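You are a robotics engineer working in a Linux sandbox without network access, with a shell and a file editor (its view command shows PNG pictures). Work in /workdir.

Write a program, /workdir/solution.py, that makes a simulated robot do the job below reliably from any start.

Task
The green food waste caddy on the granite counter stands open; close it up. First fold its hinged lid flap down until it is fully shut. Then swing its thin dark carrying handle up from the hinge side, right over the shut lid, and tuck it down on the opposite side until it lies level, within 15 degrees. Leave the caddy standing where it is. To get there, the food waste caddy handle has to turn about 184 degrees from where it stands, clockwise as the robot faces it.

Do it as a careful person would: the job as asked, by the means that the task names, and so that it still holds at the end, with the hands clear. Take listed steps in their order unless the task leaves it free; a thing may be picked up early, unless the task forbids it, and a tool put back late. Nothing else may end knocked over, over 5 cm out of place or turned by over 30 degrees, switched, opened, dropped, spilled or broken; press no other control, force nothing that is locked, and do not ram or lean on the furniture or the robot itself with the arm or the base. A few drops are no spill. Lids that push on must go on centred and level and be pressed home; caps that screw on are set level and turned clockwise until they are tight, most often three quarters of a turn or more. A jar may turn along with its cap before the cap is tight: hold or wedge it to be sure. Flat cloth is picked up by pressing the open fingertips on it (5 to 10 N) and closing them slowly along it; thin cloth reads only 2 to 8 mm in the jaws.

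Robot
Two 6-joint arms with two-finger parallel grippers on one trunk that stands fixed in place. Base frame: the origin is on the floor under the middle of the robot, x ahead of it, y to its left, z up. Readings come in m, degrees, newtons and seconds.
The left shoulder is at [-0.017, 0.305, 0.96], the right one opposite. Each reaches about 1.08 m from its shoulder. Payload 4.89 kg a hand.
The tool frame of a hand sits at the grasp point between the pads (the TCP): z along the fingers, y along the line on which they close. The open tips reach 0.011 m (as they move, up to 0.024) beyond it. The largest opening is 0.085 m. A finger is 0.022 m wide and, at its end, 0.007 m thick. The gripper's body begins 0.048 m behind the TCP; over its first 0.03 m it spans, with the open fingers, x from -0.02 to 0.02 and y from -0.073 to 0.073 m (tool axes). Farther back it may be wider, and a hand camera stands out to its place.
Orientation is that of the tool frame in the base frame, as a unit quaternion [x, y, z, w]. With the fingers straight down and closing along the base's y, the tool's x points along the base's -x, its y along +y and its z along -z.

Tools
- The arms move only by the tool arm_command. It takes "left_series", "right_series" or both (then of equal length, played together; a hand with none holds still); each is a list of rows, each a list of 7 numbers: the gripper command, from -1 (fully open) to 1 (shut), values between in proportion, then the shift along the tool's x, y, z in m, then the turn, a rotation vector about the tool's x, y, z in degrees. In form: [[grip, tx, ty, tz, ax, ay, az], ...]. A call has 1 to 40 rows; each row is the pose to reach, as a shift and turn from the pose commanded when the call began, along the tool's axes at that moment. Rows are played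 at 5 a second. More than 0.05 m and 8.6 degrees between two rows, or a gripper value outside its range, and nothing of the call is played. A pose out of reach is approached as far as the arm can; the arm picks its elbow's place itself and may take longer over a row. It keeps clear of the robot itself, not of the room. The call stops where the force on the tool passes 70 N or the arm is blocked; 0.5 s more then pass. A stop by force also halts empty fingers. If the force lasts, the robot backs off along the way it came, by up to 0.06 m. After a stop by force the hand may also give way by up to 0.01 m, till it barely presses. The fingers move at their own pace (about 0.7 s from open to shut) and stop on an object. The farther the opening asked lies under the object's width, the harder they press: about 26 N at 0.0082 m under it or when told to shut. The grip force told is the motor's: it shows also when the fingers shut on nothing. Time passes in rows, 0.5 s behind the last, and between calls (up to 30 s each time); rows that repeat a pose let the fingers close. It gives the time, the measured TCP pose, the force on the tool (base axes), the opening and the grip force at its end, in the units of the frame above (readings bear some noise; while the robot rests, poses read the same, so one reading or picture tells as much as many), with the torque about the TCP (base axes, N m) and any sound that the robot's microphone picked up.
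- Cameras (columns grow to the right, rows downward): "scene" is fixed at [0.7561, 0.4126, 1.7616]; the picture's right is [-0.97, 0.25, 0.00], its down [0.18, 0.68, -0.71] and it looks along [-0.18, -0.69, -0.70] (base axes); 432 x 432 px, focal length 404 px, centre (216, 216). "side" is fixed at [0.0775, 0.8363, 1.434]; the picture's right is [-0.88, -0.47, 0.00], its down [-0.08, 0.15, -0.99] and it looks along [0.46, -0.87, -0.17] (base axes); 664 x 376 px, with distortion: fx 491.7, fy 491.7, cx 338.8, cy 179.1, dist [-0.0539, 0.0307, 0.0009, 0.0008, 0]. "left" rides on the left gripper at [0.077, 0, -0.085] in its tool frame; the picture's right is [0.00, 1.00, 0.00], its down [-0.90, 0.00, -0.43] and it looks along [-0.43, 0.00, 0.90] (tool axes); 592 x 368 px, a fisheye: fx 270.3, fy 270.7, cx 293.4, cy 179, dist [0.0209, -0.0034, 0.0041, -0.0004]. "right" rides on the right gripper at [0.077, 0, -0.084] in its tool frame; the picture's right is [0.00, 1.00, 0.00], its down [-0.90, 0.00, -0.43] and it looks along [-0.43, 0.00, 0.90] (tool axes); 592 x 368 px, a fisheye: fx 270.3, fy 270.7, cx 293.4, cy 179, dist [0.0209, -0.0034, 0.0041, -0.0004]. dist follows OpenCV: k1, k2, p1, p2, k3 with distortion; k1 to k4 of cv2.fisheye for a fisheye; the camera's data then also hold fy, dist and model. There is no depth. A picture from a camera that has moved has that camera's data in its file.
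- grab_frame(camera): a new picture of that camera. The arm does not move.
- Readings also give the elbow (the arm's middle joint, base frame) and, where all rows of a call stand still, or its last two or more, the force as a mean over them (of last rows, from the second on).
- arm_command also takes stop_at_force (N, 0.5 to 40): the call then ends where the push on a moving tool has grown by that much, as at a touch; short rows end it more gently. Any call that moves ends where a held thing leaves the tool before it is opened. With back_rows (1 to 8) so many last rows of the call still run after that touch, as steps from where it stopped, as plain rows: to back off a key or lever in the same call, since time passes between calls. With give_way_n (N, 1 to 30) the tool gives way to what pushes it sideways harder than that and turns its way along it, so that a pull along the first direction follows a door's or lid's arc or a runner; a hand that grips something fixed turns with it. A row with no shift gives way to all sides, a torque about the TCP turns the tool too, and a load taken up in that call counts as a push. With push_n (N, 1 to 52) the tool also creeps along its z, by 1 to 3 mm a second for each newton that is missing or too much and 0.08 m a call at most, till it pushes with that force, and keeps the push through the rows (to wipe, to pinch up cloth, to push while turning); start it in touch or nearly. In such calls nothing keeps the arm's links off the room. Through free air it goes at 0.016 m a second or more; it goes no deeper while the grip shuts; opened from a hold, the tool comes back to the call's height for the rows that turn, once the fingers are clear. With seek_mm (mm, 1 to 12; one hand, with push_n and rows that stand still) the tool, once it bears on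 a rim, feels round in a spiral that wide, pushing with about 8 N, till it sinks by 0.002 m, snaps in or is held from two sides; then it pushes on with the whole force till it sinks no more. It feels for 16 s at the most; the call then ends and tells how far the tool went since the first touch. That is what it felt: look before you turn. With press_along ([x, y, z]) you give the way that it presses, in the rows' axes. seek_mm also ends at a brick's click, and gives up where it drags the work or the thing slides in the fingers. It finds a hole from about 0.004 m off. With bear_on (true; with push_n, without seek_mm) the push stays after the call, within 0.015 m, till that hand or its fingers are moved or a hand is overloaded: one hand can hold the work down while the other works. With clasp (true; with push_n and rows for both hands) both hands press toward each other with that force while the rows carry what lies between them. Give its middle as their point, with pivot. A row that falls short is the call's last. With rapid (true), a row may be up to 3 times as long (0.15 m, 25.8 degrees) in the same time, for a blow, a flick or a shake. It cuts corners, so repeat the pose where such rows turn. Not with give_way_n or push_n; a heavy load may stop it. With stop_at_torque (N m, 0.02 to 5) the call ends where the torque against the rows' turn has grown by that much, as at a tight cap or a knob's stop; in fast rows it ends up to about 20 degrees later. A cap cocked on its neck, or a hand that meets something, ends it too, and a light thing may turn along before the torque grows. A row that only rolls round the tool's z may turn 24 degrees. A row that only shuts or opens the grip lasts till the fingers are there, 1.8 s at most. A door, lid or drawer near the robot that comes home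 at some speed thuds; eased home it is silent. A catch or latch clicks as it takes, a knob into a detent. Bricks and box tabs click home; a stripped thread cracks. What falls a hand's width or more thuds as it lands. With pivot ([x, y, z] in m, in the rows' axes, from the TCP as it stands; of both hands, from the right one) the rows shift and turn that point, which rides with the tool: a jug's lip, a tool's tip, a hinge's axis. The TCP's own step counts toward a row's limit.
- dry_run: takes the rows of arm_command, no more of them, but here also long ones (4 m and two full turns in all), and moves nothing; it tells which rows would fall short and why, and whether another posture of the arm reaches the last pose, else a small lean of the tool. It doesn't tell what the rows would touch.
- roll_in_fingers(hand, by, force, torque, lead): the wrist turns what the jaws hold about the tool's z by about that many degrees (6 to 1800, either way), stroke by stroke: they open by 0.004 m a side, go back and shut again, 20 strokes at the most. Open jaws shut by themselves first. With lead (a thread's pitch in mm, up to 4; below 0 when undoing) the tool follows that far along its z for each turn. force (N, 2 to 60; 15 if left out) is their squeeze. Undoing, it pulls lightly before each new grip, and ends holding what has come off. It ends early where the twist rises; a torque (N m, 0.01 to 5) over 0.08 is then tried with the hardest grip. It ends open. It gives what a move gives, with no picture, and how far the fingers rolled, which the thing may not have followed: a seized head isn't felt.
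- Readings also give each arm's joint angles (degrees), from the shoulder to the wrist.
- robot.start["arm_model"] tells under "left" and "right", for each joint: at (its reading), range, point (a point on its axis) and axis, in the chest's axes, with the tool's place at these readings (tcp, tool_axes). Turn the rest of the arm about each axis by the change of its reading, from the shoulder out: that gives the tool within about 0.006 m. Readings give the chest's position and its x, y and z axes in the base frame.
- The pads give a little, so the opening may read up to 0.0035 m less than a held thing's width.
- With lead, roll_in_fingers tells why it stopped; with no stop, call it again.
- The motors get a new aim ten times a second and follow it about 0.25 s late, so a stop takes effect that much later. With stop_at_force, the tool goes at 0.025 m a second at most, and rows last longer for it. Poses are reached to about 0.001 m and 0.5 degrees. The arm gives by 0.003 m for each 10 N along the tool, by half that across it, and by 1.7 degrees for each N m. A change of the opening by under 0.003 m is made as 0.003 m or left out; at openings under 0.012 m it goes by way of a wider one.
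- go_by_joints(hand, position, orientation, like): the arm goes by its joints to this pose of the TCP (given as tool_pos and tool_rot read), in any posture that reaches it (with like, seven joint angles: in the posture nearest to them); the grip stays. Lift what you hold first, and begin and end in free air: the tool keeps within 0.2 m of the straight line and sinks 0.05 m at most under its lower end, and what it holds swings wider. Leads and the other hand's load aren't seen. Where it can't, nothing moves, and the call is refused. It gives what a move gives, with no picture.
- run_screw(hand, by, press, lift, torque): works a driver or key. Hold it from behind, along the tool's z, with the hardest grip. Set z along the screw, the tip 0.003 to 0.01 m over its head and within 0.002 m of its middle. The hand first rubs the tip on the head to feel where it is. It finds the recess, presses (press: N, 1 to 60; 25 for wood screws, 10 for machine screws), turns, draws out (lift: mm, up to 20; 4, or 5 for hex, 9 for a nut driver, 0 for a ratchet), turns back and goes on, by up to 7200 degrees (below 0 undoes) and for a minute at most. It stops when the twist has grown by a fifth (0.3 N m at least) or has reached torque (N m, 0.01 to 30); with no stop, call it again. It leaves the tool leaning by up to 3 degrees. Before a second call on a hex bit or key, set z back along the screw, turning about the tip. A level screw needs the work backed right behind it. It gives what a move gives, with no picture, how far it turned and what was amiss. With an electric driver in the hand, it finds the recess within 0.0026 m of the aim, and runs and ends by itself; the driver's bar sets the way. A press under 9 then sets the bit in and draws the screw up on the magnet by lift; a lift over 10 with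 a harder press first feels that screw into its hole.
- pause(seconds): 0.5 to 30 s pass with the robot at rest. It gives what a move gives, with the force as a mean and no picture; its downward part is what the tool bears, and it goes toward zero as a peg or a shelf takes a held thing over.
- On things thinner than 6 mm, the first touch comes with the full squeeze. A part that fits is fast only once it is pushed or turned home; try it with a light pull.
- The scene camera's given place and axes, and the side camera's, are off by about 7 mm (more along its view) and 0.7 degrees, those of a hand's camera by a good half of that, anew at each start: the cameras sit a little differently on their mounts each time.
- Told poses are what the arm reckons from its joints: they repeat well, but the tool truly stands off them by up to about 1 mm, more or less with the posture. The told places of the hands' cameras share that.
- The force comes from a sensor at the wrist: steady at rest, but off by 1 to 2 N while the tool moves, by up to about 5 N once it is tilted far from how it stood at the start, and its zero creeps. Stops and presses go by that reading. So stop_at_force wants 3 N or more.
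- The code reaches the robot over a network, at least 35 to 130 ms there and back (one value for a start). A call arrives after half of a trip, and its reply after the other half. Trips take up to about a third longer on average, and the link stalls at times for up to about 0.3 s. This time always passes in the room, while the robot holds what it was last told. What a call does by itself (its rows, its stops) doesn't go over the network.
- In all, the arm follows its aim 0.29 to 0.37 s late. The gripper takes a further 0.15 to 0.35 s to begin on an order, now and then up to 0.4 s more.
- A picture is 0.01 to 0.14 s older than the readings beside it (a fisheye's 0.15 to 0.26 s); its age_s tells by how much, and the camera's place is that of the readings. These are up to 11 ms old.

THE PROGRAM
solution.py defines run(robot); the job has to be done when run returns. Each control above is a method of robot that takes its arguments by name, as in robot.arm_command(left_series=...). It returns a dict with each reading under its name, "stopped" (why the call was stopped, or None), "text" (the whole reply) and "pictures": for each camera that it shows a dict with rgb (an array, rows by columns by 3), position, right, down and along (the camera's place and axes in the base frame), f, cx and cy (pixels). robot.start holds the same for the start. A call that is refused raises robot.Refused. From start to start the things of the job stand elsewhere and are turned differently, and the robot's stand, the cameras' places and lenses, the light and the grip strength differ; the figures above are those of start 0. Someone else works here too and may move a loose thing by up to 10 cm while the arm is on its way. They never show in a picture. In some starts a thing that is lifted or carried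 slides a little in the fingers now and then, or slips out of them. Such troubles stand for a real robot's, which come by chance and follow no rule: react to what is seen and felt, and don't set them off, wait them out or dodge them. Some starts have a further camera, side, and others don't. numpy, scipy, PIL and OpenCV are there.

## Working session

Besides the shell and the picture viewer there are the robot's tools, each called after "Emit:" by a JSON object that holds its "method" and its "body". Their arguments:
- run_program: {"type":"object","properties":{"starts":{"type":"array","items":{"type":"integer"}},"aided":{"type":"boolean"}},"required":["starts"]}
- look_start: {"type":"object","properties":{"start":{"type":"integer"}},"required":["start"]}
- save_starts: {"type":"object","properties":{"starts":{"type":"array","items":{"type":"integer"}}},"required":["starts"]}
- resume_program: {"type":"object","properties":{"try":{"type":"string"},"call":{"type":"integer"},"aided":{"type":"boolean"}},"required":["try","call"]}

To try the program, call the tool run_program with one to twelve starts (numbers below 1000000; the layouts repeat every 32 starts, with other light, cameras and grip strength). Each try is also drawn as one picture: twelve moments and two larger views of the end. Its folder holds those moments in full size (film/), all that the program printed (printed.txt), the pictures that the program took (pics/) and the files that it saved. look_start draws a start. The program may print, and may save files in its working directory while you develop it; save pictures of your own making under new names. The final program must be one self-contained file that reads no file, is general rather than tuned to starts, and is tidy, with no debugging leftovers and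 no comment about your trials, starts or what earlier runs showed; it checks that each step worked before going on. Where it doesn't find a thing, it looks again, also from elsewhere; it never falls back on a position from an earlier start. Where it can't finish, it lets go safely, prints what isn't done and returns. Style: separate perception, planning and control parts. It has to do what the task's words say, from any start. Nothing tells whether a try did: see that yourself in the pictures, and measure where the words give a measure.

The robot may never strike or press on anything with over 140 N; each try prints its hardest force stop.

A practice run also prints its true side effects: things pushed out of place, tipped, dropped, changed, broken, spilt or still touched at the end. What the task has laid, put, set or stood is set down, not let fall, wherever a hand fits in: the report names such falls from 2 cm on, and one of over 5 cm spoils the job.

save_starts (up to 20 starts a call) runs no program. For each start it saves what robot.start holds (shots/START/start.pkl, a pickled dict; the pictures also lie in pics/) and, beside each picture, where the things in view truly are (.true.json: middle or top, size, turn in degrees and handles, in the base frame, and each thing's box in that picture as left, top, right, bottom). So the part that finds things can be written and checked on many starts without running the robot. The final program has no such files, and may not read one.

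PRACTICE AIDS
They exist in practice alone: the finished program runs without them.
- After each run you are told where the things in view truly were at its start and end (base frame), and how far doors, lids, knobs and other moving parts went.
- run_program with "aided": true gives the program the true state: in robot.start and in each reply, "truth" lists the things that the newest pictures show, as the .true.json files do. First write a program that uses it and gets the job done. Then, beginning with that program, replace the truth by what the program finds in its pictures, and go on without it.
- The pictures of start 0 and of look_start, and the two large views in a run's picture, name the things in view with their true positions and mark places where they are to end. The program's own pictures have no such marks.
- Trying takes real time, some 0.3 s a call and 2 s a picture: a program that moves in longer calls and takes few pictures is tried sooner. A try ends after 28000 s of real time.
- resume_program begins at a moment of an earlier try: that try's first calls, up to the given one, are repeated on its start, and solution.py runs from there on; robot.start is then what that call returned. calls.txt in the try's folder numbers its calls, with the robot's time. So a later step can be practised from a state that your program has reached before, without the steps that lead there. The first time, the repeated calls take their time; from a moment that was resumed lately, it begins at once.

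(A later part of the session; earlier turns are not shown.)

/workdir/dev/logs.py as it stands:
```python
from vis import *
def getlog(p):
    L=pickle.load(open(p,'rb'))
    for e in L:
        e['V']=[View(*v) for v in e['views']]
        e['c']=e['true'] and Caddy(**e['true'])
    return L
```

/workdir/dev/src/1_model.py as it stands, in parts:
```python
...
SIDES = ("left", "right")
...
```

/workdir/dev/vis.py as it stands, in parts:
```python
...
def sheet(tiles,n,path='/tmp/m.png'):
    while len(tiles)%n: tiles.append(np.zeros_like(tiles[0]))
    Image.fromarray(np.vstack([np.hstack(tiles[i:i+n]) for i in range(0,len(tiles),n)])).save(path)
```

Emit:
{"method": "run_program", "body": {"starts": [8,9,10,23,26,29,31,17], "aided": true}}

```text
start 8: the program ran to its end; ended at 94 s after 56 calls; force stops 0; side effects: none; picture: runs/008_start8/film.png
truly, at the start (base frame, m): food waste caddy lid middle [1.03, 0.112, 1.103], turned to 108.0 degrees (shut 0.0, open 108.0); food waste caddy handle middle [1.014, 0.087, 1.003], turned to -94.0 degrees (shut -94.0, open 94.0)
truly, at the end (base frame, m): food waste caddy lid middle [0.971, 0.025, 1.036], turned to -0.0 degrees (shut 0.0, open 108.0); food waste caddy handle middle [0.929, -0.036, 1.003], turned to 94.0 degrees (shut -94.0, open 94.0)
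truly, parts that move: food waste caddy lid turns from 0 (shut) to 108 (open) degrees: 108 at the start, -0 to 108 on the way, -0 at the end; food waste caddy handle turns from -94 (shut) to 94 (open) degrees: -94 at the start, -94 to 94 on the way, 94 at the end; utensil drawer slides from 0 (shut) to 380 (open) mm: 0 at the start, 0 to 0 on the way, 0 at the end; tub drawer slides from 0 (shut) to 380 (open) mm: 0 at the start, 0 to 0 on the way, 0 at the end
  see 0.982 0.026 234.9 lid 107.1 ERR 11.0 0.3 -0.3 lid -0.9 {'scene': 0.89, 'side': 0.48} 1.5s
  see 0.974 0.024 235.7 lid 107.8 ERR 2.7 -2.4 0.4 lid -0.2 {'scene': 0.78, 'side': 0.61, 'left': 0.97} 0.2s
  see 0.976 0.024 236.1 lid 108.0 ERR 5.0 -1.9 0.9 lid -0.0 {'scene': 0.88, 'side': 0.62, 'left': 0.92} 0.2s
  see* 0.975 0.024 235.8 lid 107.7 ERR 4.3 -2.0 0.6 lid -0.3 {'scene': 0.98, 'side': 0.98, 'left': 0.95} 0.5s
PLAN lid left (0.124, -0.058, 0.027) 0.04 1 cost 5.6 end 20 [[0.8, -0.34, -0.49], [0.8, -0.34, -0.49]]
  see 0.977 0.025 235.8 lid 107.4 ERR 5.6 -1.0 0.6 lid -0.6 {'scene': 0.99, 'side': 0.99, 'left': 0.94} 0.2s
  move t=30.3 True 12.0 err 0.9mm 0.3d z=1.1615 TRUE 0.971 0.026 -124.8 lid 108.0 han 184
  see 0.976 0.025 236.0 lid 107.4 ERR 5.5 -1.5 0.8 lid -0.6 {'scene': 0.99, 'side': 0.99, 'left': 0.79} 0.2s
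  move t=40.5 True 12.0 err 0.8mm 0.1d z=1.0853 TRUE 0.971 0.026 -124.8 lid 16.0 han 184
  move t=42.6 True  err 0.1mm 0.0d z=1.1120 TRUE 0.971 0.026 -124.8 lid 2.6 han 184
  see 0.975 0.023 235.1 lid 2.5 ERR 4.2 -3.3 -0.1 lid -0.1 {'scene': 0.99, 'side': 0.98, 'left': 0.96} 0.2s
PLAN press left [ 18.  53.  33. 119.  92.   4.] 1.3
  see 0.975 0.023 233.9 lid 1.9 ERR 4.1 -2.9 -1.3 lid -0.7 {'scene': 0.99, 'side': 0.98, 'left': 0.8} 0.3s
   ! 52.7 heard: click | stopped in row 12 (left hand): the force on the tool changed by as much as was asked; the commanded pose now lies on the row's line, as far along as the tool got [0.1, 0.7, 0.2] [-0.1, -0.2, -0.1]
  move t=52.7 False 12.0 err 30.9mm 0.4d z=1.0676 TRUE 0.971 0.026 -124.8 lid -0.0 han 184
  move t=54.2 True  err 0.7mm 0.5d z=1.0976 TRUE 0.971 0.026 -124.8 lid -0.0 han 184
PLAN handle left (0.099, -0.085, 0.004) 0.046 1 cost 12.4 end -2 [[0.78, -0.45, -0.43], [0.68, -0.57, -0.46]]
  see 0.975 0.026 234.7 lid 0.0 ERR 3.9 -0.5 -0.5 lid 0.0 {'scene': 0.99, 'side': 0.99, 'left': 0.5} 0.2s
  move t=64.4 True 12.0 err 0.8mm 0.2d z=1.0070 TRUE 0.971 0.026 -124.8 lid -0.0 han 184
  see 0.976 0.025 234.7 lid 0.0 ERR 4.7 -1.0 -0.5 lid 0.0 {'scene': 1.0, 'side': 0.98, 'left': 0.27} 2.3s
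  move t=82.0 True 12.0 err 1.1mm 0.4d z=1.0113 TRUE 0.971 0.026 -125.0 lid -0.0 han -4
  move t=84.1 True  err 0.8mm 0.2d z=1.0365 TRUE 0.971 0.026 -125.0 lid -0.0 han -4
  see 0.975 0.022 235.3 lid 0.0 ERR 4.3 -3.6 0.3 lid 0.0 {'scene': 1.0, 'side': 1.0, 'left': 0.95} 0.2s
  handle -4.0
The lid is shut and the handle lies level at the front.

start 9: the program ran to its end; ended at 98 s after 56 calls; force stops 0; side effects: none; picture: runs/008_start9/film.png
truly, at the start (base frame, m): food waste caddy lid middle [0.968, -0.098, 1.103], turned to 108.0 degrees (shut 0.0, open 108.0); food waste caddy handle middle [0.941, -0.111, 1.003], turned to -94.0 degrees (shut -94.0, open 94.0)
truly, at the end (base frame, m): food waste caddy lid middle [0.874, -0.145, 1.036], turned to -0.0 degrees (shut 0.0, open 108.0); food waste caddy handle middle [0.807, -0.177, 1.003], turned to 94.0 degrees (shut -94.0, open 94.0)
truly, parts that move: food waste caddy lid turns from 0 (shut) to 108 (open) degrees: 108 at the start, -0 to 108 on the way, -0 at the end; food waste caddy handle turns from -94 (shut) to 94 (open) degrees: -94 at the start, -94 to 94 on the way, 94 at the end; tub drawer slides from 0 (shut) to 380 (open) mm: 0 at the start, 0 to 0 on the way, 0 at the end; utensil drawer slides from 0 (shut) to 380 (open) mm: 0 at the start, 0 to 0 on the way, 0 at the end
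  see 0.861 -0.149 204.4 lid 107.2 ERR -13.2 -4.5 -1.6 lid -0.8 {'scene': 0.8, 'side': 0.77} 1.8s
  see 0.871 -0.141 206.0 lid 107.8 ERR -3.4 2.9 -0.0 lid -0.2 {'side': 0.6, 'left': 0.96} 0.2s
  see 0.871 -0.143 205.9 lid 107.5 ERR -3.2 1.2 -0.1 lid -0.5 {'side': 0.6, 'left': 0.89} 0.2s
  see* 0.875 -0.145 206.0 lid 107.6 ERR 1.2 -1.3 0.0 lid -0.4 {'side': 0.96, 'left': 0.97} 0.3s
PLAN lid left (0.124, -0.058, 0.027) 0.04 1 cost 6.4 end 20 [[0.59, -0.59, -0.55], [0.59, -0.59, -0.55]]
  see 0.876 -0.145 206.3 lid 107.6 ERR 2.2 -0.7 0.3 lid -0.4 {'side': 0.97, 'left': 0.87} 0.1s
  move t=32.1 True 12.0 err 0.1mm 0.4d z=1.1609 TRUE 0.874 -0.144 -154.0 lid 108.0 han 184
  see 0.876 -0.144 206.6 lid 107.6 ERR 1.8 -0.3 0.6 lid -0.4 {'side': 0.96, 'left': 0.78} 0.2s
  move t=42.7 True 12.0 err 1.1mm 0.3d z=1.0880 TRUE 0.874 -0.144 -154.3 lid 16.4 han 184
  move t=44.8 True  err 0.7mm 0.0d z=1.1187 TRUE 0.874 -0.144 -154.3 lid 2.6 han 184
  see 0.875 -0.145 205.4 lid 2.5 ERR 0.7 -1.5 -0.2 lid -0.1 {'side': 0.97, 'left': 0.94} 0.1s
PLAN press left [ 26.  52.  34. 119.  80. -16.] 1.1
  see 0.872 -0.146 205.6 lid 1.9 ERR -1.6 -2.0 -0.0 lid -0.7 {'side': 0.92, 'left': 0.75} 0.2s
   ! 55.2 heard: click | stopped in row 12 (left hand): the force on the tool changed by as much as was asked; the commanded pose now lies on the row's line, as far along as the tool got [-0.1, 0.7, 2.8] [0.2, -0.1, -0.2]
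  move t=55.2 False 12.0 err 30.4mm 0.4d z=1.0667 TRUE 0.874 -0.144 -154.3 lid -0.0 han 184
  move t=56.7 True  err 1.6mm 0.1d z=1.0963 TRUE 0.874 -0.144 -154.3 lid -0.0 han 184
PLAN handle left (0.099, -0.085, 0.004) 0.046 1 cost 14.4 end -2 [[0.57, -0.68, -0.46], [0.22, -0.89, -0.41]]
  see 0.875 -0.144 205.7 lid 0.1 ERR 1.2 -0.3 0.0 lid 0.1 {'side': 0.98, 'left': 0.6} 0.1s
  move t=67.8 True 12.0 err 0.6mm 0.4d z=1.0072 TRUE 0.874 -0.144 -154.3 lid -0.0 han 184
  see 0.875 -0.145 205.8 lid 0.0 ERR 1.2 -0.9 0.1 lid 0.0 {'side': 0.98, 'left': 0.38} 1.3s
  move t=84.7 True 12.0 err 0.3mm 0.4d z=1.0100 TRUE 0.874 -0.144 -154.5 lid -0.0 han -4
  move t=86.8 True  err 0.8mm 0.1d z=1.0324 TRUE 0.874 -0.144 -154.5 lid -0.0 han -4
  see 0.875 -0.146 205.5 lid 0.0 ERR 1.0 -1.9 -0.0 lid 0.0 {'side': 1.0, 'left': 0.98} 0.1s
  handle -4.0
The lid is shut and the handle lies level at the front.

start 10: the program ran to its end; ended at 93 s after 55 calls; force stops 0; side effects: none; picture: runs/008_start10/film.png
truly, at the start (base frame, m): food waste caddy lid middle [0.939, -0.132, 1.103], turned to 108.0 degrees (shut 0.0, open 108.0); food waste caddy handle middle [0.91, -0.131, 1.003], turned to -94.0 degrees (shut -94.0, open 94.0)
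truly, at the end (base frame, m): food waste caddy lid middle [0.834, -0.128, 1.036], turned to -0.0 degrees (shut 0.0, open 108.0); food waste caddy handle middle [0.76, -0.126, 1.003], turned to 94.0 degrees (shut -94.0, open 94.0)
truly, parts that move: food waste caddy lid turns from 0 (shut) to 108 (open) degrees: 108 at the start, -0 to 108 on the way, -0 at the end; food waste caddy handle turns from -94 (shut) to 94 (open) degrees: -94 at the start, -94 to 94 on the way, 94 at the end; tub drawer slides from 0 (shut) to 380 (open) mm: 0 at the start, 0 to 0 on the way, 0 at the end
  see 0.846 -0.124 178.3 lid 107.4 ERR 11.0 3.8 0.5 lid -0.6 {'scene': 0.93, 'side': 0.46} 2.0s
  see 0.835 -0.127 177.7 lid 107.9 ERR -0.0 1.0 -0.0 lid -0.1 {'scene': 0.48, 'side': 0.75, 'right': 0.86} 0.3s
  see 0.836 -0.126 177.5 lid 108.0 ERR 0.5 1.7 -0.2 lid 0.0 {'scene': 0.52, 'side': 0.73, 'right': 0.89} 0.3s
  see* 0.836 -0.126 177.3 lid 107.8 ERR 0.5 2.5 -0.4 lid -0.2 {'scene': 1.0, 'side': 0.92, 'right': 0.94} 0.6s
PLAN lid right (0.124, 0.058, 0.027) 0.04 1 cost 5.8 end 20 [[0.36, 0.72, -0.59], [0.36, 0.72, -0.59]]
  see 0.836 -0.125 177.1 lid 107.8 ERR 1.4 2.6 -0.6 lid -0.2 {'scene': 0.99, 'side': 0.93, 'right': 0.83} 0.3s
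  move t=32.7 True 12.0 err 0.8mm 0.3d z=1.1605 TRUE 0.835 -0.128 177.7 lid 108.0 han 184
  see 0.837 -0.125 176.7 lid 107.8 ERR 1.5 2.8 -1.0 lid -0.2 {'scene': 1.0, 'side': 0.94, 'right': 0.83} 0.2s
  move t=43.3 True 12.0 err 0.5mm 0.4d z=1.0874 TRUE 0.835 -0.128 177.7 lid 16.3 han 184
  move t=45.4 True  err 1.0mm 0.0d z=1.1208 TRUE 0.835 -0.128 177.7 lid 2.6 han 184
  see 0.835 -0.127 177.2 lid 1.9 ERR 0.2 0.9 -0.5 lid -0.7 {'scene': 0.99, 'side': 0.97, 'right': 0.94} 0.2s
PLAN press right [13. 36. 51. 95. 92. 13.] 0.1
  see 0.835 -0.127 177.7 lid 1.6 ERR -0.4 0.6 -0.0 lid -1.0 {'scene': 0.98, 'side': 0.98, 'right': 0.83} 0.2s
   ! 55.1 heard: click | stopped in row 11 (right hand): the force on the tool changed by as much as was asked; the commanded pose now lies on the row's line, as far along as the tool got [-0.8, -0.3, -0.3] [0.3, 0.6, 2.1]
  move t=55.1 False 12.0 err 30.0mm 0.1d z=1.0662 TRUE 0.835 -0.128 177.7 lid -0.0 han 184
  move t=56.6 True  err 1.0mm 0.0d z=1.0950 TRUE 0.835 -0.128 177.7 lid -0.0 han 184
PLAN handle right (0.099, 0.085, 0.004) 0.046 -1 cost 17.4 end 14 [[0.45, 0.78, -0.43], [0.87, 0.33, -0.37]]
  see 0.836 -0.126 176.7 lid 0.0 ERR 0.7 1.9 -1.0 lid 0.0 {'scene': 0.98, 'side': 0.97, 'right': 0.81} 0.2s
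  move t=67.5 True 12.0 err 0.6mm 0.4d z=1.0071 TRUE 0.835 -0.128 177.7 lid -0.0 han 184
  see 0.836 -0.126 175.7 lid 0.0 ERR 0.8 2.0 -2.0 lid 0.0 {'scene': 0.98, 'side': 0.97, 'right': 0.61} 0.3s
  move t=81.5 True 12.0 err 1.0mm 0.3d z=1.0341 TRUE 0.835 -0.128 177.7 lid -0.0 han 3
  move t=83.6 True  err 0.9mm 0.1d z=1.0542 TRUE 0.835 -0.128 177.7 lid -0.0 han -4
  see 0.835 -0.126 176.6 lid 0.0 ERR 0.3 2.2 -1.1 lid 0.0 {'scene': 0.98, 'side': 0.99, 'right': 0.96} 0.2s
  handle -4.0
The lid is shut and the handle lies level at the front.

start 23: the program ran to its end; ended at 104 s after 56 calls; force stops 0; side effects: none; picture: runs/008_start23/film.png
truly, at the start (base frame, m): food waste caddy lid middle [0.739, -0.439, 1.103], turned to 108.0 degrees (shut 0.0, open 108.0); food waste caddy handle middle [0.732, -0.41, 1.003], turned to -94.0 degrees (shut -94.0, open 94.0)
truly, at the end (base frame, m): food waste caddy lid middle [0.716, -0.336, 1.036], turned to -0.0 degrees (shut 0.0, open 108.0); food waste caddy handle middle [0.7, -0.264, 1.003], turned to 94.0 degrees (shut -94.0, open 94.0)
truly, parts that move: food waste caddy lid turns from 0 (shut) to 108 (open) degrees: 108 at the start, -0 to 108 on the way, -0 at the end; food waste caddy handle turns from -94 (shut) to 94 (open) degrees: -94 at the start, -94 to 94 on the way, 94 at the end; kitchen scale tare button slides from 0 (shut) to 2 (open) mm: -0 at the start, -0 to -0 on the way, -0 at the end; tub drawer slides from 0 (shut) to 380 (open) mm: 0 at the start, 0 to 0 on the way, 0 at the end
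  see 0.713 -0.344 103.0 lid 108.0 ERR -2.9 -6.6 0.5 lid 0.0 {'scene': 0.43, 'side': 0.38} 1.9s
  see 0.712 -0.342 102.5 lid 108.0 ERR -4.4 -5.1 0.0 lid 0.0 {'scene': 0.46, 'side': 0.44, 'right': 0.93} 0.3s
  see 0.713 -0.335 102.7 lid 108.0 ERR -3.4 1.8 0.2 lid 0.0 {'scene': 0.47, 'side': 0.56, 'right': 0.64} 0.4s
  see* 0.721 -0.338 102.5 lid 108.0 ERR 5.4 -1.3 -0.0 lid 0.0 {'scene': 0.85, 'side': 0.98, 'right': 0.98} 0.6s
PLAN lid right (0.124, 0.058, 0.027) 0.04 -1 cost 5.0 end 20 [[0.9, 0.0, -0.44], [0.9, 0.0, -0.44]]
  see 0.722 -0.339 102.6 lid 108.0 ERR 5.8 -1.9 0.1 lid 0.0 {'scene': 0.84, 'side': 0.99, 'right': 0.81} 0.2s
  move t=35.5 True 12.0 err 0.5mm 0.5d z=1.1590 TRUE 0.716 -0.337 102.5 lid 108.0 han 184
  see 0.722 -0.339 102.7 lid 108.0 ERR 6.3 -1.8 0.2 lid 0.0 {'scene': 0.79, 'side': 0.98, 'right': 0.71} 0.2s
  move t=46.1 True 12.0 err 0.6mm 0.2d z=1.0858 TRUE 0.716 -0.337 102.7 lid 16.2 han 184
  move t=48.3 True  err 0.4mm 0.2d z=1.1102 TRUE 0.716 -0.337 102.7 lid 2.6 han 184
  see 0.721 -0.337 102.7 lid 3.1 ERR 5.1 -0.3 -0.0 lid 0.5 {'scene': 0.72, 'side': 0.99, 'right': 0.95} 0.2s
PLAN press right [-1. 22. 70. 92. 90. -1.] 0.0
  see 0.719 -0.335 102.4 lid 3.3 ERR 3.4 2.2 -0.4 lid 0.7 {'scene': 0.7, 'side': 0.96, 'right': 0.51} 2.8s
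   ! 61.8 heard: click | stopped in row 12 (right hand): the force on the tool changed by as much as was asked; the commanded pose now lies on the row's line, as far along as the tool got [-0.4, 0.1, -0.1] [-0.3, 0.4, 2.7]
  move t=61.8 False 12.0 err 29.5mm 0.1d z=1.0652 TRUE 0.716 -0.337 102.7 lid -0.0 han 184
  move t=63.6 True  err 0.4mm 0.0d z=1.0983 TRUE 0.716 -0.337 102.7 lid -0.0 han 184
PLAN handle right (0.099, 0.085, 0.004) 0.046 -1 cost 9.6 end -2 [[0.9, 0.0, -0.44], [0.78, 0.45, -0.43]]
  see 0.720 -0.339 102.4 lid 1.0 ERR 3.6 -1.6 -0.3 lid 1.0 {'scene': 0.79, 'side': 1.0, 'right': 0.6} 0.2s
  move t=75.6 True 12.0 err 0.2mm 0.3d z=1.0066 TRUE 0.716 -0.337 102.7 lid -0.0 han 184
  see 0.720 -0.338 101.1 lid 0.6 ERR 3.8 -0.5 -1.7 lid 0.6 {'scene': 0.81, 'side': 1.0, 'right': 0.38} 2.5s
  move t=93.8 True 12.0 err 0.7mm 0.4d z=1.0096 TRUE 0.716 -0.337 102.7 lid -0.0 han -4
  move t=96.0 True  err 0.6mm 0.2d z=1.0331 TRUE 0.716 -0.337 102.7 lid -0.0 han -4
  see 0.722 -0.338 102.5 lid 0.5 ERR 5.6 -0.5 -0.3 lid 0.5 {'scene': 0.95, 'side': 1.0, 'right': 0.91} 0.2s
  handle -4.0
The lid is shut and the handle lies level at the front.

start 26: the program ran to its end; ended at 93 s after 56 calls; force stops 0; side effects: none; picture: runs/008_start26/film.png
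truly, at the start (base frame, m): food waste caddy lid middle [0.717, 0.163, 1.103], turned to 108.0 degrees (shut 0.0, open 108.0); food waste caddy handle middle [0.731, 0.138, 1.003], turned to -94.0 degrees (shut -94.0, open 94.0)
truly, at the end (base frame, m): food waste caddy lid middle [0.768, 0.071, 1.036], turned to -0.0 degrees (shut 0.0, open 108.0); food waste caddy handle middle [0.803, 0.006, 1.003], turned to 94.0 degrees (shut -94.0, open 94.0)
truly, parts that move: food waste caddy lid turns from 0 (shut) to 108 (open) degrees: 108 at the start, -0 to 108 on the way, -0 at the end; food waste caddy handle turns from -94 (shut) to 94 (open) degrees: -94 at the start, -94 to 94 on the way, 94 at the end; utensil drawer slides from 0 (shut) to 380 (open) mm: 0 at the start, 0 to 0 on the way, 0 at the end; tub drawer slides from 0 (shut) to 380 (open) mm: 0 at the start, 0 to 0 on the way, 0 at the end
  see 0.761 0.079 298.6 lid 107.1 ERR -6.5 6.9 -0.2 lid -0.9 {'scene': 0.39, 'side': 0.31} 1.5s
  see 0.763 0.070 299.2 lid 107.5 ERR -4.5 -2.0 0.4 lid -0.5 {'scene': 0.47, 'side': 0.63, 'right': 0.88} 0.3s
  see 0.761 0.077 298.3 lid 107.4 ERR -6.0 5.1 -0.5 lid -0.6 {'scene': 0.4, 'side': 0.33, 'right': 0.53} 0.3s
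  see* 0.767 0.074 298.9 lid 107.6 ERR 0.3 2.3 0.1 lid -0.4 {'scene': 0.95, 'side': 0.99, 'right': 0.95} 0.6s
PLAN lid right (0.124, -0.058, 0.027) 0.04 1 cost 5.0 end 20 [[0.59, 0.59, -0.55], [0.59, 0.59, -0.55]]
  see 0.767 0.075 298.9 lid 107.8 ERR 0.0 2.9 0.1 lid -0.2 {'scene': 0.96, 'side': 0.99, 'right': 0.9} 0.2s
  move t=32.4 True 12.0 err 0.5mm 0.3d z=1.1613 TRUE 0.767 0.072 -61.2 lid 108.0 han 184
  see 0.767 0.075 298.9 lid 107.8 ERR 0.2 3.2 0.1 lid -0.2 {'scene': 0.98, 'side': 0.98, 'right': 0.66} 0.2s
  move t=42.6 True 12.0 err 1.2mm 0.3d z=1.0880 TRUE 0.767 0.072 -61.2 lid 17.0 han 184
  move t=44.8 True  err 0.8mm 0.0d z=1.1179 TRUE 0.767 0.072 -61.2 lid 2.6 han 184
  see 0.767 0.074 298.9 lid 2.5 ERR 0.5 2.0 0.0 lid -0.1 {'scene': 0.97, 'side': 0.99, 'right': 0.9} 0.2s
PLAN press right [ 23.  41.  46. 105.  89.  -4.] 0.3
  see 0.768 0.073 298.9 lid 2.7 ERR 1.0 0.5 0.1 lid 0.1 {'scene': 0.97, 'side': 0.98, 'right': 0.72} 0.3s
   ! 54.5 heard: click | stopped in row 12 (right hand): the force on the tool changed by as much as was asked; the commanded pose now lies on the row's line, as far along as the tool got [-0.3, -0.5, -0.4] [-0.6, -0.4, 0.9]
  move t=54.5 False 12.0 err 29.0mm 0.5d z=1.0666 TRUE 0.767 0.072 -61.4 lid -0.0 han 184
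  move t=56.2 True  err 0.8mm 0.1d z=1.0983 TRUE 0.767 0.072 -61.4 lid -0.0 han 184
PLAN handle right (0.099, -0.085, 0.004) 0.046 1 cost 9.4 end -2 [[0.68, 0.57, -0.46], [0.89, 0.22, -0.41]]
  see 0.767 0.074 299.0 lid 0.0 ERR 0.0 1.7 0.4 lid 0.0 {'scene': 0.97, 'side': 0.99, 'right': 0.7} 0.3s
  move t=67.8 True 12.0 err 0.5mm 0.3d z=1.0070 TRUE 0.767 0.072 -61.4 lid -0.0 han 184
  see 0.768 0.074 300.2 lid 0.0 ERR 1.0 2.0 1.5 lid 0.0 {'scene': 0.97, 'side': 0.98, 'right': 0.49} 0.2s
  move t=83.3 True 12.0 err 0.9mm 0.4d z=1.0094 TRUE 0.767 0.072 -61.5 lid -0.0 han -4
  move t=85.5 True  err 0.4mm 0.0d z=1.0320 TRUE 0.767 0.072 -61.5 lid -0.0 han -4
  see 0.768 0.075 299.0 lid 0.1 ERR 1.0 3.1 0.5 lid 0.1 {'scene': 0.98, 'side': 0.99, 'right': 0.91} 0.3s
  handle -4.0
The lid is shut and the handle lies level at the front.

start 29: the program ran to its end; ended at 94 s after 56 calls; force stops 0; side effects: none; picture: runs/008_start29/film.png
truly, at the start (base frame, m): food waste caddy lid middle [0.879, -0.053, 1.103], turned to 108.0 degrees (shut 0.0, open 108.0); food waste caddy handle middle [0.906, -0.064, 1.003], turned to -94.0 degrees (shut -94.0, open 94.0)
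truly, at the end (base frame, m): food waste caddy lid middle [0.975, -0.09, 1.036], turned to -0.0 degrees (shut 0.0, open 108.0); food waste caddy handle middle [1.044, -0.118, 1.003], turned to 94.0 degrees (shut -94.0, open 94.0)
truly, parts that move: food waste caddy lid turns from 0 (shut) to 108 (open) degrees: 108 at the start, -0 to 108 on the way, -0 at the end; food waste caddy handle turns from -94 (shut) to 94 (open) degrees: -94 at the start, -94 to 94 on the way, 94 at the end; tub drawer slides from 0 (shut) to 380 (open) mm: 0 at the start, 0 to 0 on the way, 0 at the end; utensil drawer slides from 0 (shut) to 380 (open) mm: 0 at the start, 0 to 0 on the way, 0 at the end
  see 0.979 -0.076 339.2 lid 107.8 ERR 2.6 14.9 0.2 lid -0.2 {'scene': 0.8, 'side': 0.75} 1.8s
  see 0.974 -0.090 339.2 lid 107.7 ERR -1.7 1.5 0.2 lid -0.3 {'scene': 0.7, 'side': 0.9, 'right': 0.9} 0.2s
  see 0.973 -0.090 338.4 lid 108.0 ERR -2.9 1.2 -0.6 lid 0.0 {'scene': 0.61, 'side': 0.8, 'right': 0.65} 0.2s
  see* 0.979 -0.087 338.7 lid 108.0 ERR 3.2 3.5 -0.3 lid 0.0 {'scene': 0.99, 'side': 0.98, 'right': 0.95} 0.4s
PLAN lid right (0.124, -0.058, 0.027) 0.04 1 cost 7.4 end 20 [[0.54, 0.76, -0.36], [0.54, 0.76, -0.36]]
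  see 0.979 -0.086 338.7 lid 108.0 ERR 3.3 5.2 -0.3 lid 0.0 {'scene': 0.99, 'side': 0.98, 'right': 0.75} 0.2s
  move t=32.9 True 12.0 err 0.2mm 0.1d z=1.1602 TRUE 0.976 -0.091 -21.0 lid 108.0 han 184
  see 0.979 -0.086 338.7 lid 107.8 ERR 3.1 5.3 -0.3 lid -0.2 {'scene': 0.99, 'side': 0.98, 'right': 0.7} 0.2s
  move t=43.0 True 12.0 err 0.6mm 0.3d z=1.0821 TRUE 0.975 -0.091 -21.7 lid 16.6 han 184
  move t=45.9 True  err 0.8mm 0.2d z=1.1019 TRUE 0.975 -0.091 -21.7 lid 2.6 han 184
  see 0.977 -0.088 337.7 lid 2.7 ERR 2.4 3.4 -0.6 lid 0.1 {'scene': 0.99, 'side': 0.98, 'right': 0.9} 0.3s
PLAN press right [  8.  56.  33. 131.  81. -10.] 1.6
  see 0.978 -0.089 337.4 lid 2.1 ERR 2.8 2.3 -0.9 lid -0.5 {'scene': 0.99, 'side': 0.95, 'right': 0.61} 0.3s
   ! 55.9 heard: click | stopped in row 12 (right hand): the force on the tool changed by as much as was asked; the commanded pose now lies on the row's line, as far along as the tool got [0.3, 0.3, 0.7] [-0.2, -1.0, 3.9]
  move t=55.9 False 12.0 err 30.8mm 0.5d z=1.0660 TRUE 0.975 -0.091 -21.6 lid -0.0 han 184
  move t=57.3 True  err 1.1mm 0.5d z=1.0960 TRUE 0.975 -0.091 -21.6 lid -0.0 han 184
PLAN handle right (0.099, -0.085, 0.004) 0.046 1 cost 20.3 end -2 [[0.34, 0.8, -0.49], [0.57, 0.68, -0.46]]
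  see 0.977 -0.087 337.8 lid 0.3 ERR 1.8 3.8 -0.6 lid 0.3 {'scene': 0.99, 'side': 0.98, 'right': 0.73} 0.2s
  move t=68.7 True 12.0 err 0.7mm 0.3d z=1.0077 TRUE 0.975 -0.091 -21.6 lid -0.0 han 184
  see 0.978 -0.088 338.6 lid 0.0 ERR 2.7 3.2 0.2 lid 0.0 {'scene': 0.99, 'side': 0.98, 'right': 0.51} 0.2s
  move t=84.4 True 12.0 err 0.9mm 0.1d z=1.0103 TRUE 0.975 -0.090 -21.6 lid -0.0 han -4
  move t=86.5 True  err 1.0mm 0.2d z=1.0360 TRUE 0.975 -0.090 -21.6 lid -0.0 han -4
  see 0.977 -0.087 337.9 lid 0.0 ERR 2.0 2.8 -0.5 lid 0.0 {'scene': 1.0, 'side': 0.99, 'right': 0.95} 0.2s
  handle -4.0
The lid is shut and the handle lies level at the front.

start 31: the program ran to its end; ended at 98 s after 55 calls; force stops 0; side effects: none; picture: runs/008_start31/film.png
truly, at the start (base frame, m): food waste caddy lid middle [0.665, 0.337, 1.103], turned to 108.0 degrees (shut 0.0, open 108.0); food waste caddy handle middle [0.691, 0.349, 1.003], turned to -94.0 degrees (shut -94.0, open 94.0)
truly, at the end (base frame, m): food waste caddy lid middle [0.76, 0.381, 1.036], turned to -0.0 degrees (shut 0.0, open 108.0); food waste caddy handle middle [0.827, 0.412, 1.003], turned to 94.0 degrees (shut -94.0, open 94.0)
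truly, parts that move: food waste caddy lid turns from 0 (shut) to 108 (open) degrees: 108 at the start, -0 to 108 on the way, -0 at the end; food waste caddy handle turns from -94 (shut) to 94 (open) degrees: -94 at the start, -94 to 94 on the way, 94 at the end; utensil drawer slides from 0 (shut) to 380 (open) mm: 0 at the start, 0 to 0 on the way, 0 at the end; spoon drawer slides from 0 (shut) to 380 (open) mm: 0 at the start, 0 to 0 on the way, 0 at the end
  see 0.766 0.377 24.1 lid 108.0 ERR 7.5 -3.9 -0.7 lid -0.0 {'scene': 0.52, 'side': 0.81} 1.9s
  see 0.758 0.381 24.2 lid 107.9 ERR -0.7 0.4 -0.6 lid -0.1 {'scene': 0.52, 'side': 0.9, 'left': 0.8} 0.3s
  see 0.762 0.385 23.8 lid 107.7 ERR 3.4 3.6 -1.1 lid -0.3 {'scene': 0.55, 'side': 0.87, 'left': 0.93} 0.2s
  see* 0.760 0.379 24.0 lid 107.9 ERR 1.0 -1.7 -0.8 lid -0.1 {'scene': 0.96, 'side': 0.97, 'left': 0.94} 0.4s
PLAN lid left (0.124, 0.058, 0.027) 0.04 1 cost 5.3 end 20 [[0.12, -0.83, -0.55], [0.12, -0.83, -0.55]]
  see 0.760 0.378 23.8 lid 108.0 ERR 0.8 -2.6 -1.0 lid 0.0 {'side': 0.96, 'left': 0.86} 0.1s
  move t=32.2 True 12.0 err 0.3mm 0.2d z=1.1614 TRUE 0.759 0.381 24.8 lid 108.0 han 184
  see 0.760 0.378 23.9 lid 108.0 ERR 1.1 -3.2 -0.9 lid 0.0 {'side': 0.98, 'left': 0.77} 0.2s
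  move t=42.6 True 12.0 err 0.6mm 0.4d z=1.0874 TRUE 0.759 0.381 24.8 lid 16.2 han 184
  move t=44.7 True  err 0.3mm 0.1d z=1.1177 TRUE 0.759 0.381 24.8 lid 2.6 han 184
  see 0.759 0.382 25.2 lid 2.7 ERR 0.5 0.7 0.3 lid 0.1 {'scene': 1.0, 'side': 0.98, 'left': 0.9} 0.2s
PLAN press left [-9. 34. 52. 86. 90. -9.] 0.0
  see 0.761 0.382 24.5 lid 2.7 ERR 1.6 0.8 -0.3 lid 0.1 {'scene': 0.87, 'side': 0.97, 'left': 0.63} 0.2s
   ! 57.2 heard: click | stopped in row 12 (left hand): the force on the tool changed by as much as was asked; the commanded pose now lies on the row's line, as far along as the tool got [-0.8, -0.1, 1.0] [0.3, -0.3, 0.1]
  move t=57.2 False 12.0 err 29.5mm 0.0d z=1.0654 TRUE 0.759 0.381 24.8 lid -0.0 han 184
  move t=58.9 True  err 0.9mm 0.0d z=1.0970 TRUE 0.759 0.381 24.8 lid -0.0 han 184
PLAN handle left (0.099, 0.085, 0.004) 0.046 1 cost 14.3 end -2 [[0.11, -0.9, -0.43], [0.34, -0.8, -0.49]]
  see 0.760 0.379 24.3 lid 0.9 ERR 0.6 -2.1 -0.5 lid 0.9 {'scene': 0.98, 'side': 0.98, 'left': 0.59} 0.2s
  move t=70.3 True 12.0 err 1.1mm 0.3d z=1.0059 TRUE 0.759 0.381 24.8 lid -0.0 han 184
  see 0.761 0.379 24.4 lid 0.5 ERR 1.6 -2.1 -0.4 lid 0.5 {'scene': 0.99, 'side': 0.98, 'left': 0.39} 1.7s
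  move t=86.7 True 12.0 err 1.1mm 0.2d z=1.0101 TRUE 0.759 0.380 24.8 lid -0.0 han -4
  move t=88.9 True  err 0.4mm 0.2d z=1.0370 TRUE 0.759 0.380 24.8 lid -0.0 han -4
  see 0.761 0.379 26.1 lid 0.2 ERR 1.7 -0.5 1.3 lid 0.2 {'scene': 0.98, 'side': 0.99, 'left': 0.93} 0.2s
  handle -4.0
The lid is shut and the handle lies level at the front.

start 17: the program ran to its end; ended at 99 s after 56 calls; force stops 0; side effects: none; picture: runs/008_start17/film.png
truly, at the start (base frame, m): food waste caddy lid middle [0.676, -0.066, 1.103], turned to 108.0 degrees (shut 0.0, open 108.0); food waste caddy handle middle [0.683, -0.037, 1.003], turned to -94.0 degrees (shut -94.0, open 94.0)
truly, at the end (base frame, m): food waste caddy lid middle [0.704, 0.035, 1.036], turned to -0.0 degrees (shut 0.0, open 108.0); food waste caddy handle middle [0.723, 0.107, 1.003], turned to 94.0 degrees (shut -94.0, open 94.0)
truly, parts that move: food waste caddy lid turns from 0 (shut) to 108 (open) degrees: 108 at the start, -0 to 108 on the way, -0 at the end; food waste caddy handle turns from -94 (shut) to 94 (open) degrees: -94 at the start, -94 to 94 on the way, 94 at the end; utensil drawer slides from 0 (shut) to 380 (open) mm: 0 at the start, 0 to 0 on the way, 0 at the end
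  see 0.707 0.057 74.9 lid 106.2 ERR 3.7 21.5 0.0 lid -1.8 {'scene': 0.3, 'side': 0.4} 1.6s
  see 0.697 0.040 74.9 lid 107.8 ERR -5.8 5.4 -0.0 lid -0.2 {'scene': 0.39, 'side': 0.56, 'left': 0.58} 0.3s
  see 0.700 0.044 74.7 lid 107.8 ERR -2.8 9.1 -0.2 lid -0.2 {'scene': 0.36, 'side': 0.5, 'left': 0.66} 0.3s
  see* 0.705 0.034 74.7 lid 107.9 ERR 2.0 -0.9 -0.2 lid -0.1 {'scene': 0.93, 'side': 0.93, 'left': 0.97} 0.6s
PLAN lid left (0.124, 0.058, 0.027) 0.04 -1 cost 5.0 end 20 [[0.7, -0.47, -0.53], [0.7, -0.47, -0.53]]
  see 0.705 0.033 74.6 lid 107.9 ERR 2.0 -2.1 -0.3 lid -0.1 {'scene': 0.94, 'side': 0.93, 'left': 0.96} 0.2s
  move t=33.8 True 12.0 err 0.7mm 0.3d z=1.1603 TRUE 0.703 0.035 74.9 lid 108.0 han 184
  see 0.705 0.033 74.5 lid 108.0 ERR 2.0 -2.0 -0.3 lid 0.0 {'scene': 0.96, 'side': 0.95, 'left': 0.87} 0.2s
  move t=44.2 True 12.0 err 1.5mm 0.4d z=1.0879 TRUE 0.703 0.035 75.0 lid 15.7 han 184
  move t=46.3 True  err 1.2mm 0.0d z=1.1172 TRUE 0.703 0.035 75.0 lid 2.6 han 184
  see 0.705 0.035 75.0 lid 2.8 ERR 2.4 0.1 0.1 lid 0.2 {'scene': 0.9, 'side': 0.94, 'left': 0.89} 0.3s
PLAN press left [ 17.  34.  52.  86.  90. -13.] 0.0
  see 0.705 0.037 74.5 lid 3.1 ERR 2.5 1.9 -0.4 lid 0.5 {'scene': 0.96, 'side': 0.9, 'left': 0.56} 0.3s
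   ! 57.0 heard: click | stopped in row 12 (left hand): the force on the tool changed by as much as was asked; the commanded pose now lies on the row's line, as far along as the tool got [0.1, 0.3, 1.0] [0.0, 0.6, -0.3]
  move t=57.0 False 12.0 err 29.8mm 0.4d z=1.0662 TRUE 0.703 0.035 75.0 lid -0.0 han 184
  move t=58.7 True  err 1.2mm 0.1d z=1.0975 TRUE 0.703 0.035 75.0 lid -0.0 han 184
PLAN handle left (0.099, 0.085, 0.004) 0.046 -1 cost 9.3 end -2 [[0.78, -0.45, -0.43], [0.9, 0.0, -0.44]]
  see 0.705 0.034 74.9 lid 0.7 ERR 2.1 -1.1 -0.0 lid 0.7 {'scene': 0.89, 'side': 0.93, 'left': 0.77} 0.2s
  move t=71.4 True 12.0 err 0.6mm 0.4d z=1.0071 TRUE 0.703 0.035 75.0 lid -0.0 han 184
  see 0.705 0.035 74.2 lid 0.1 ERR 1.9 -0.3 -0.8 lid 0.1 {'scene': 0.91, 'side': 0.93, 'left': 0.6} 2.2s
  move t=89.0 True 12.0 err 1.1mm 0.4d z=1.0100 TRUE 0.703 0.034 75.1 lid -0.0 han -4
  move t=91.0 True  err 1.0mm 0.0d z=1.0341 TRUE 0.703 0.034 75.1 lid -0.0 han -4
  see 0.706 0.034 74.8 lid 0.7 ERR 3.2 0.0 -0.3 lid 0.7 {'scene': 0.87, 'side': 0.92, 'left': 0.94} 0.2s
  handle -4.0
The lid is shut and the handle lies level at the front.
```

```bash
cd /workdir/dev; cat > t2.py <<'E'
from logs import *
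T=[]
for p in ['007_start4','008_start26','008_start10','008_start29']:
    L=getlog(f'../runs/{p}/log.pkl')
    for i in (3,5,-1):
        e=L[i]
        for v in e['V']:
            if v.camera in SIDES: T.append((255*(v.picture['rgb']/255.)**.7).astype('u1'))
sheet(T,3)
E
python3 t2.py
```

```text
(no output)
```

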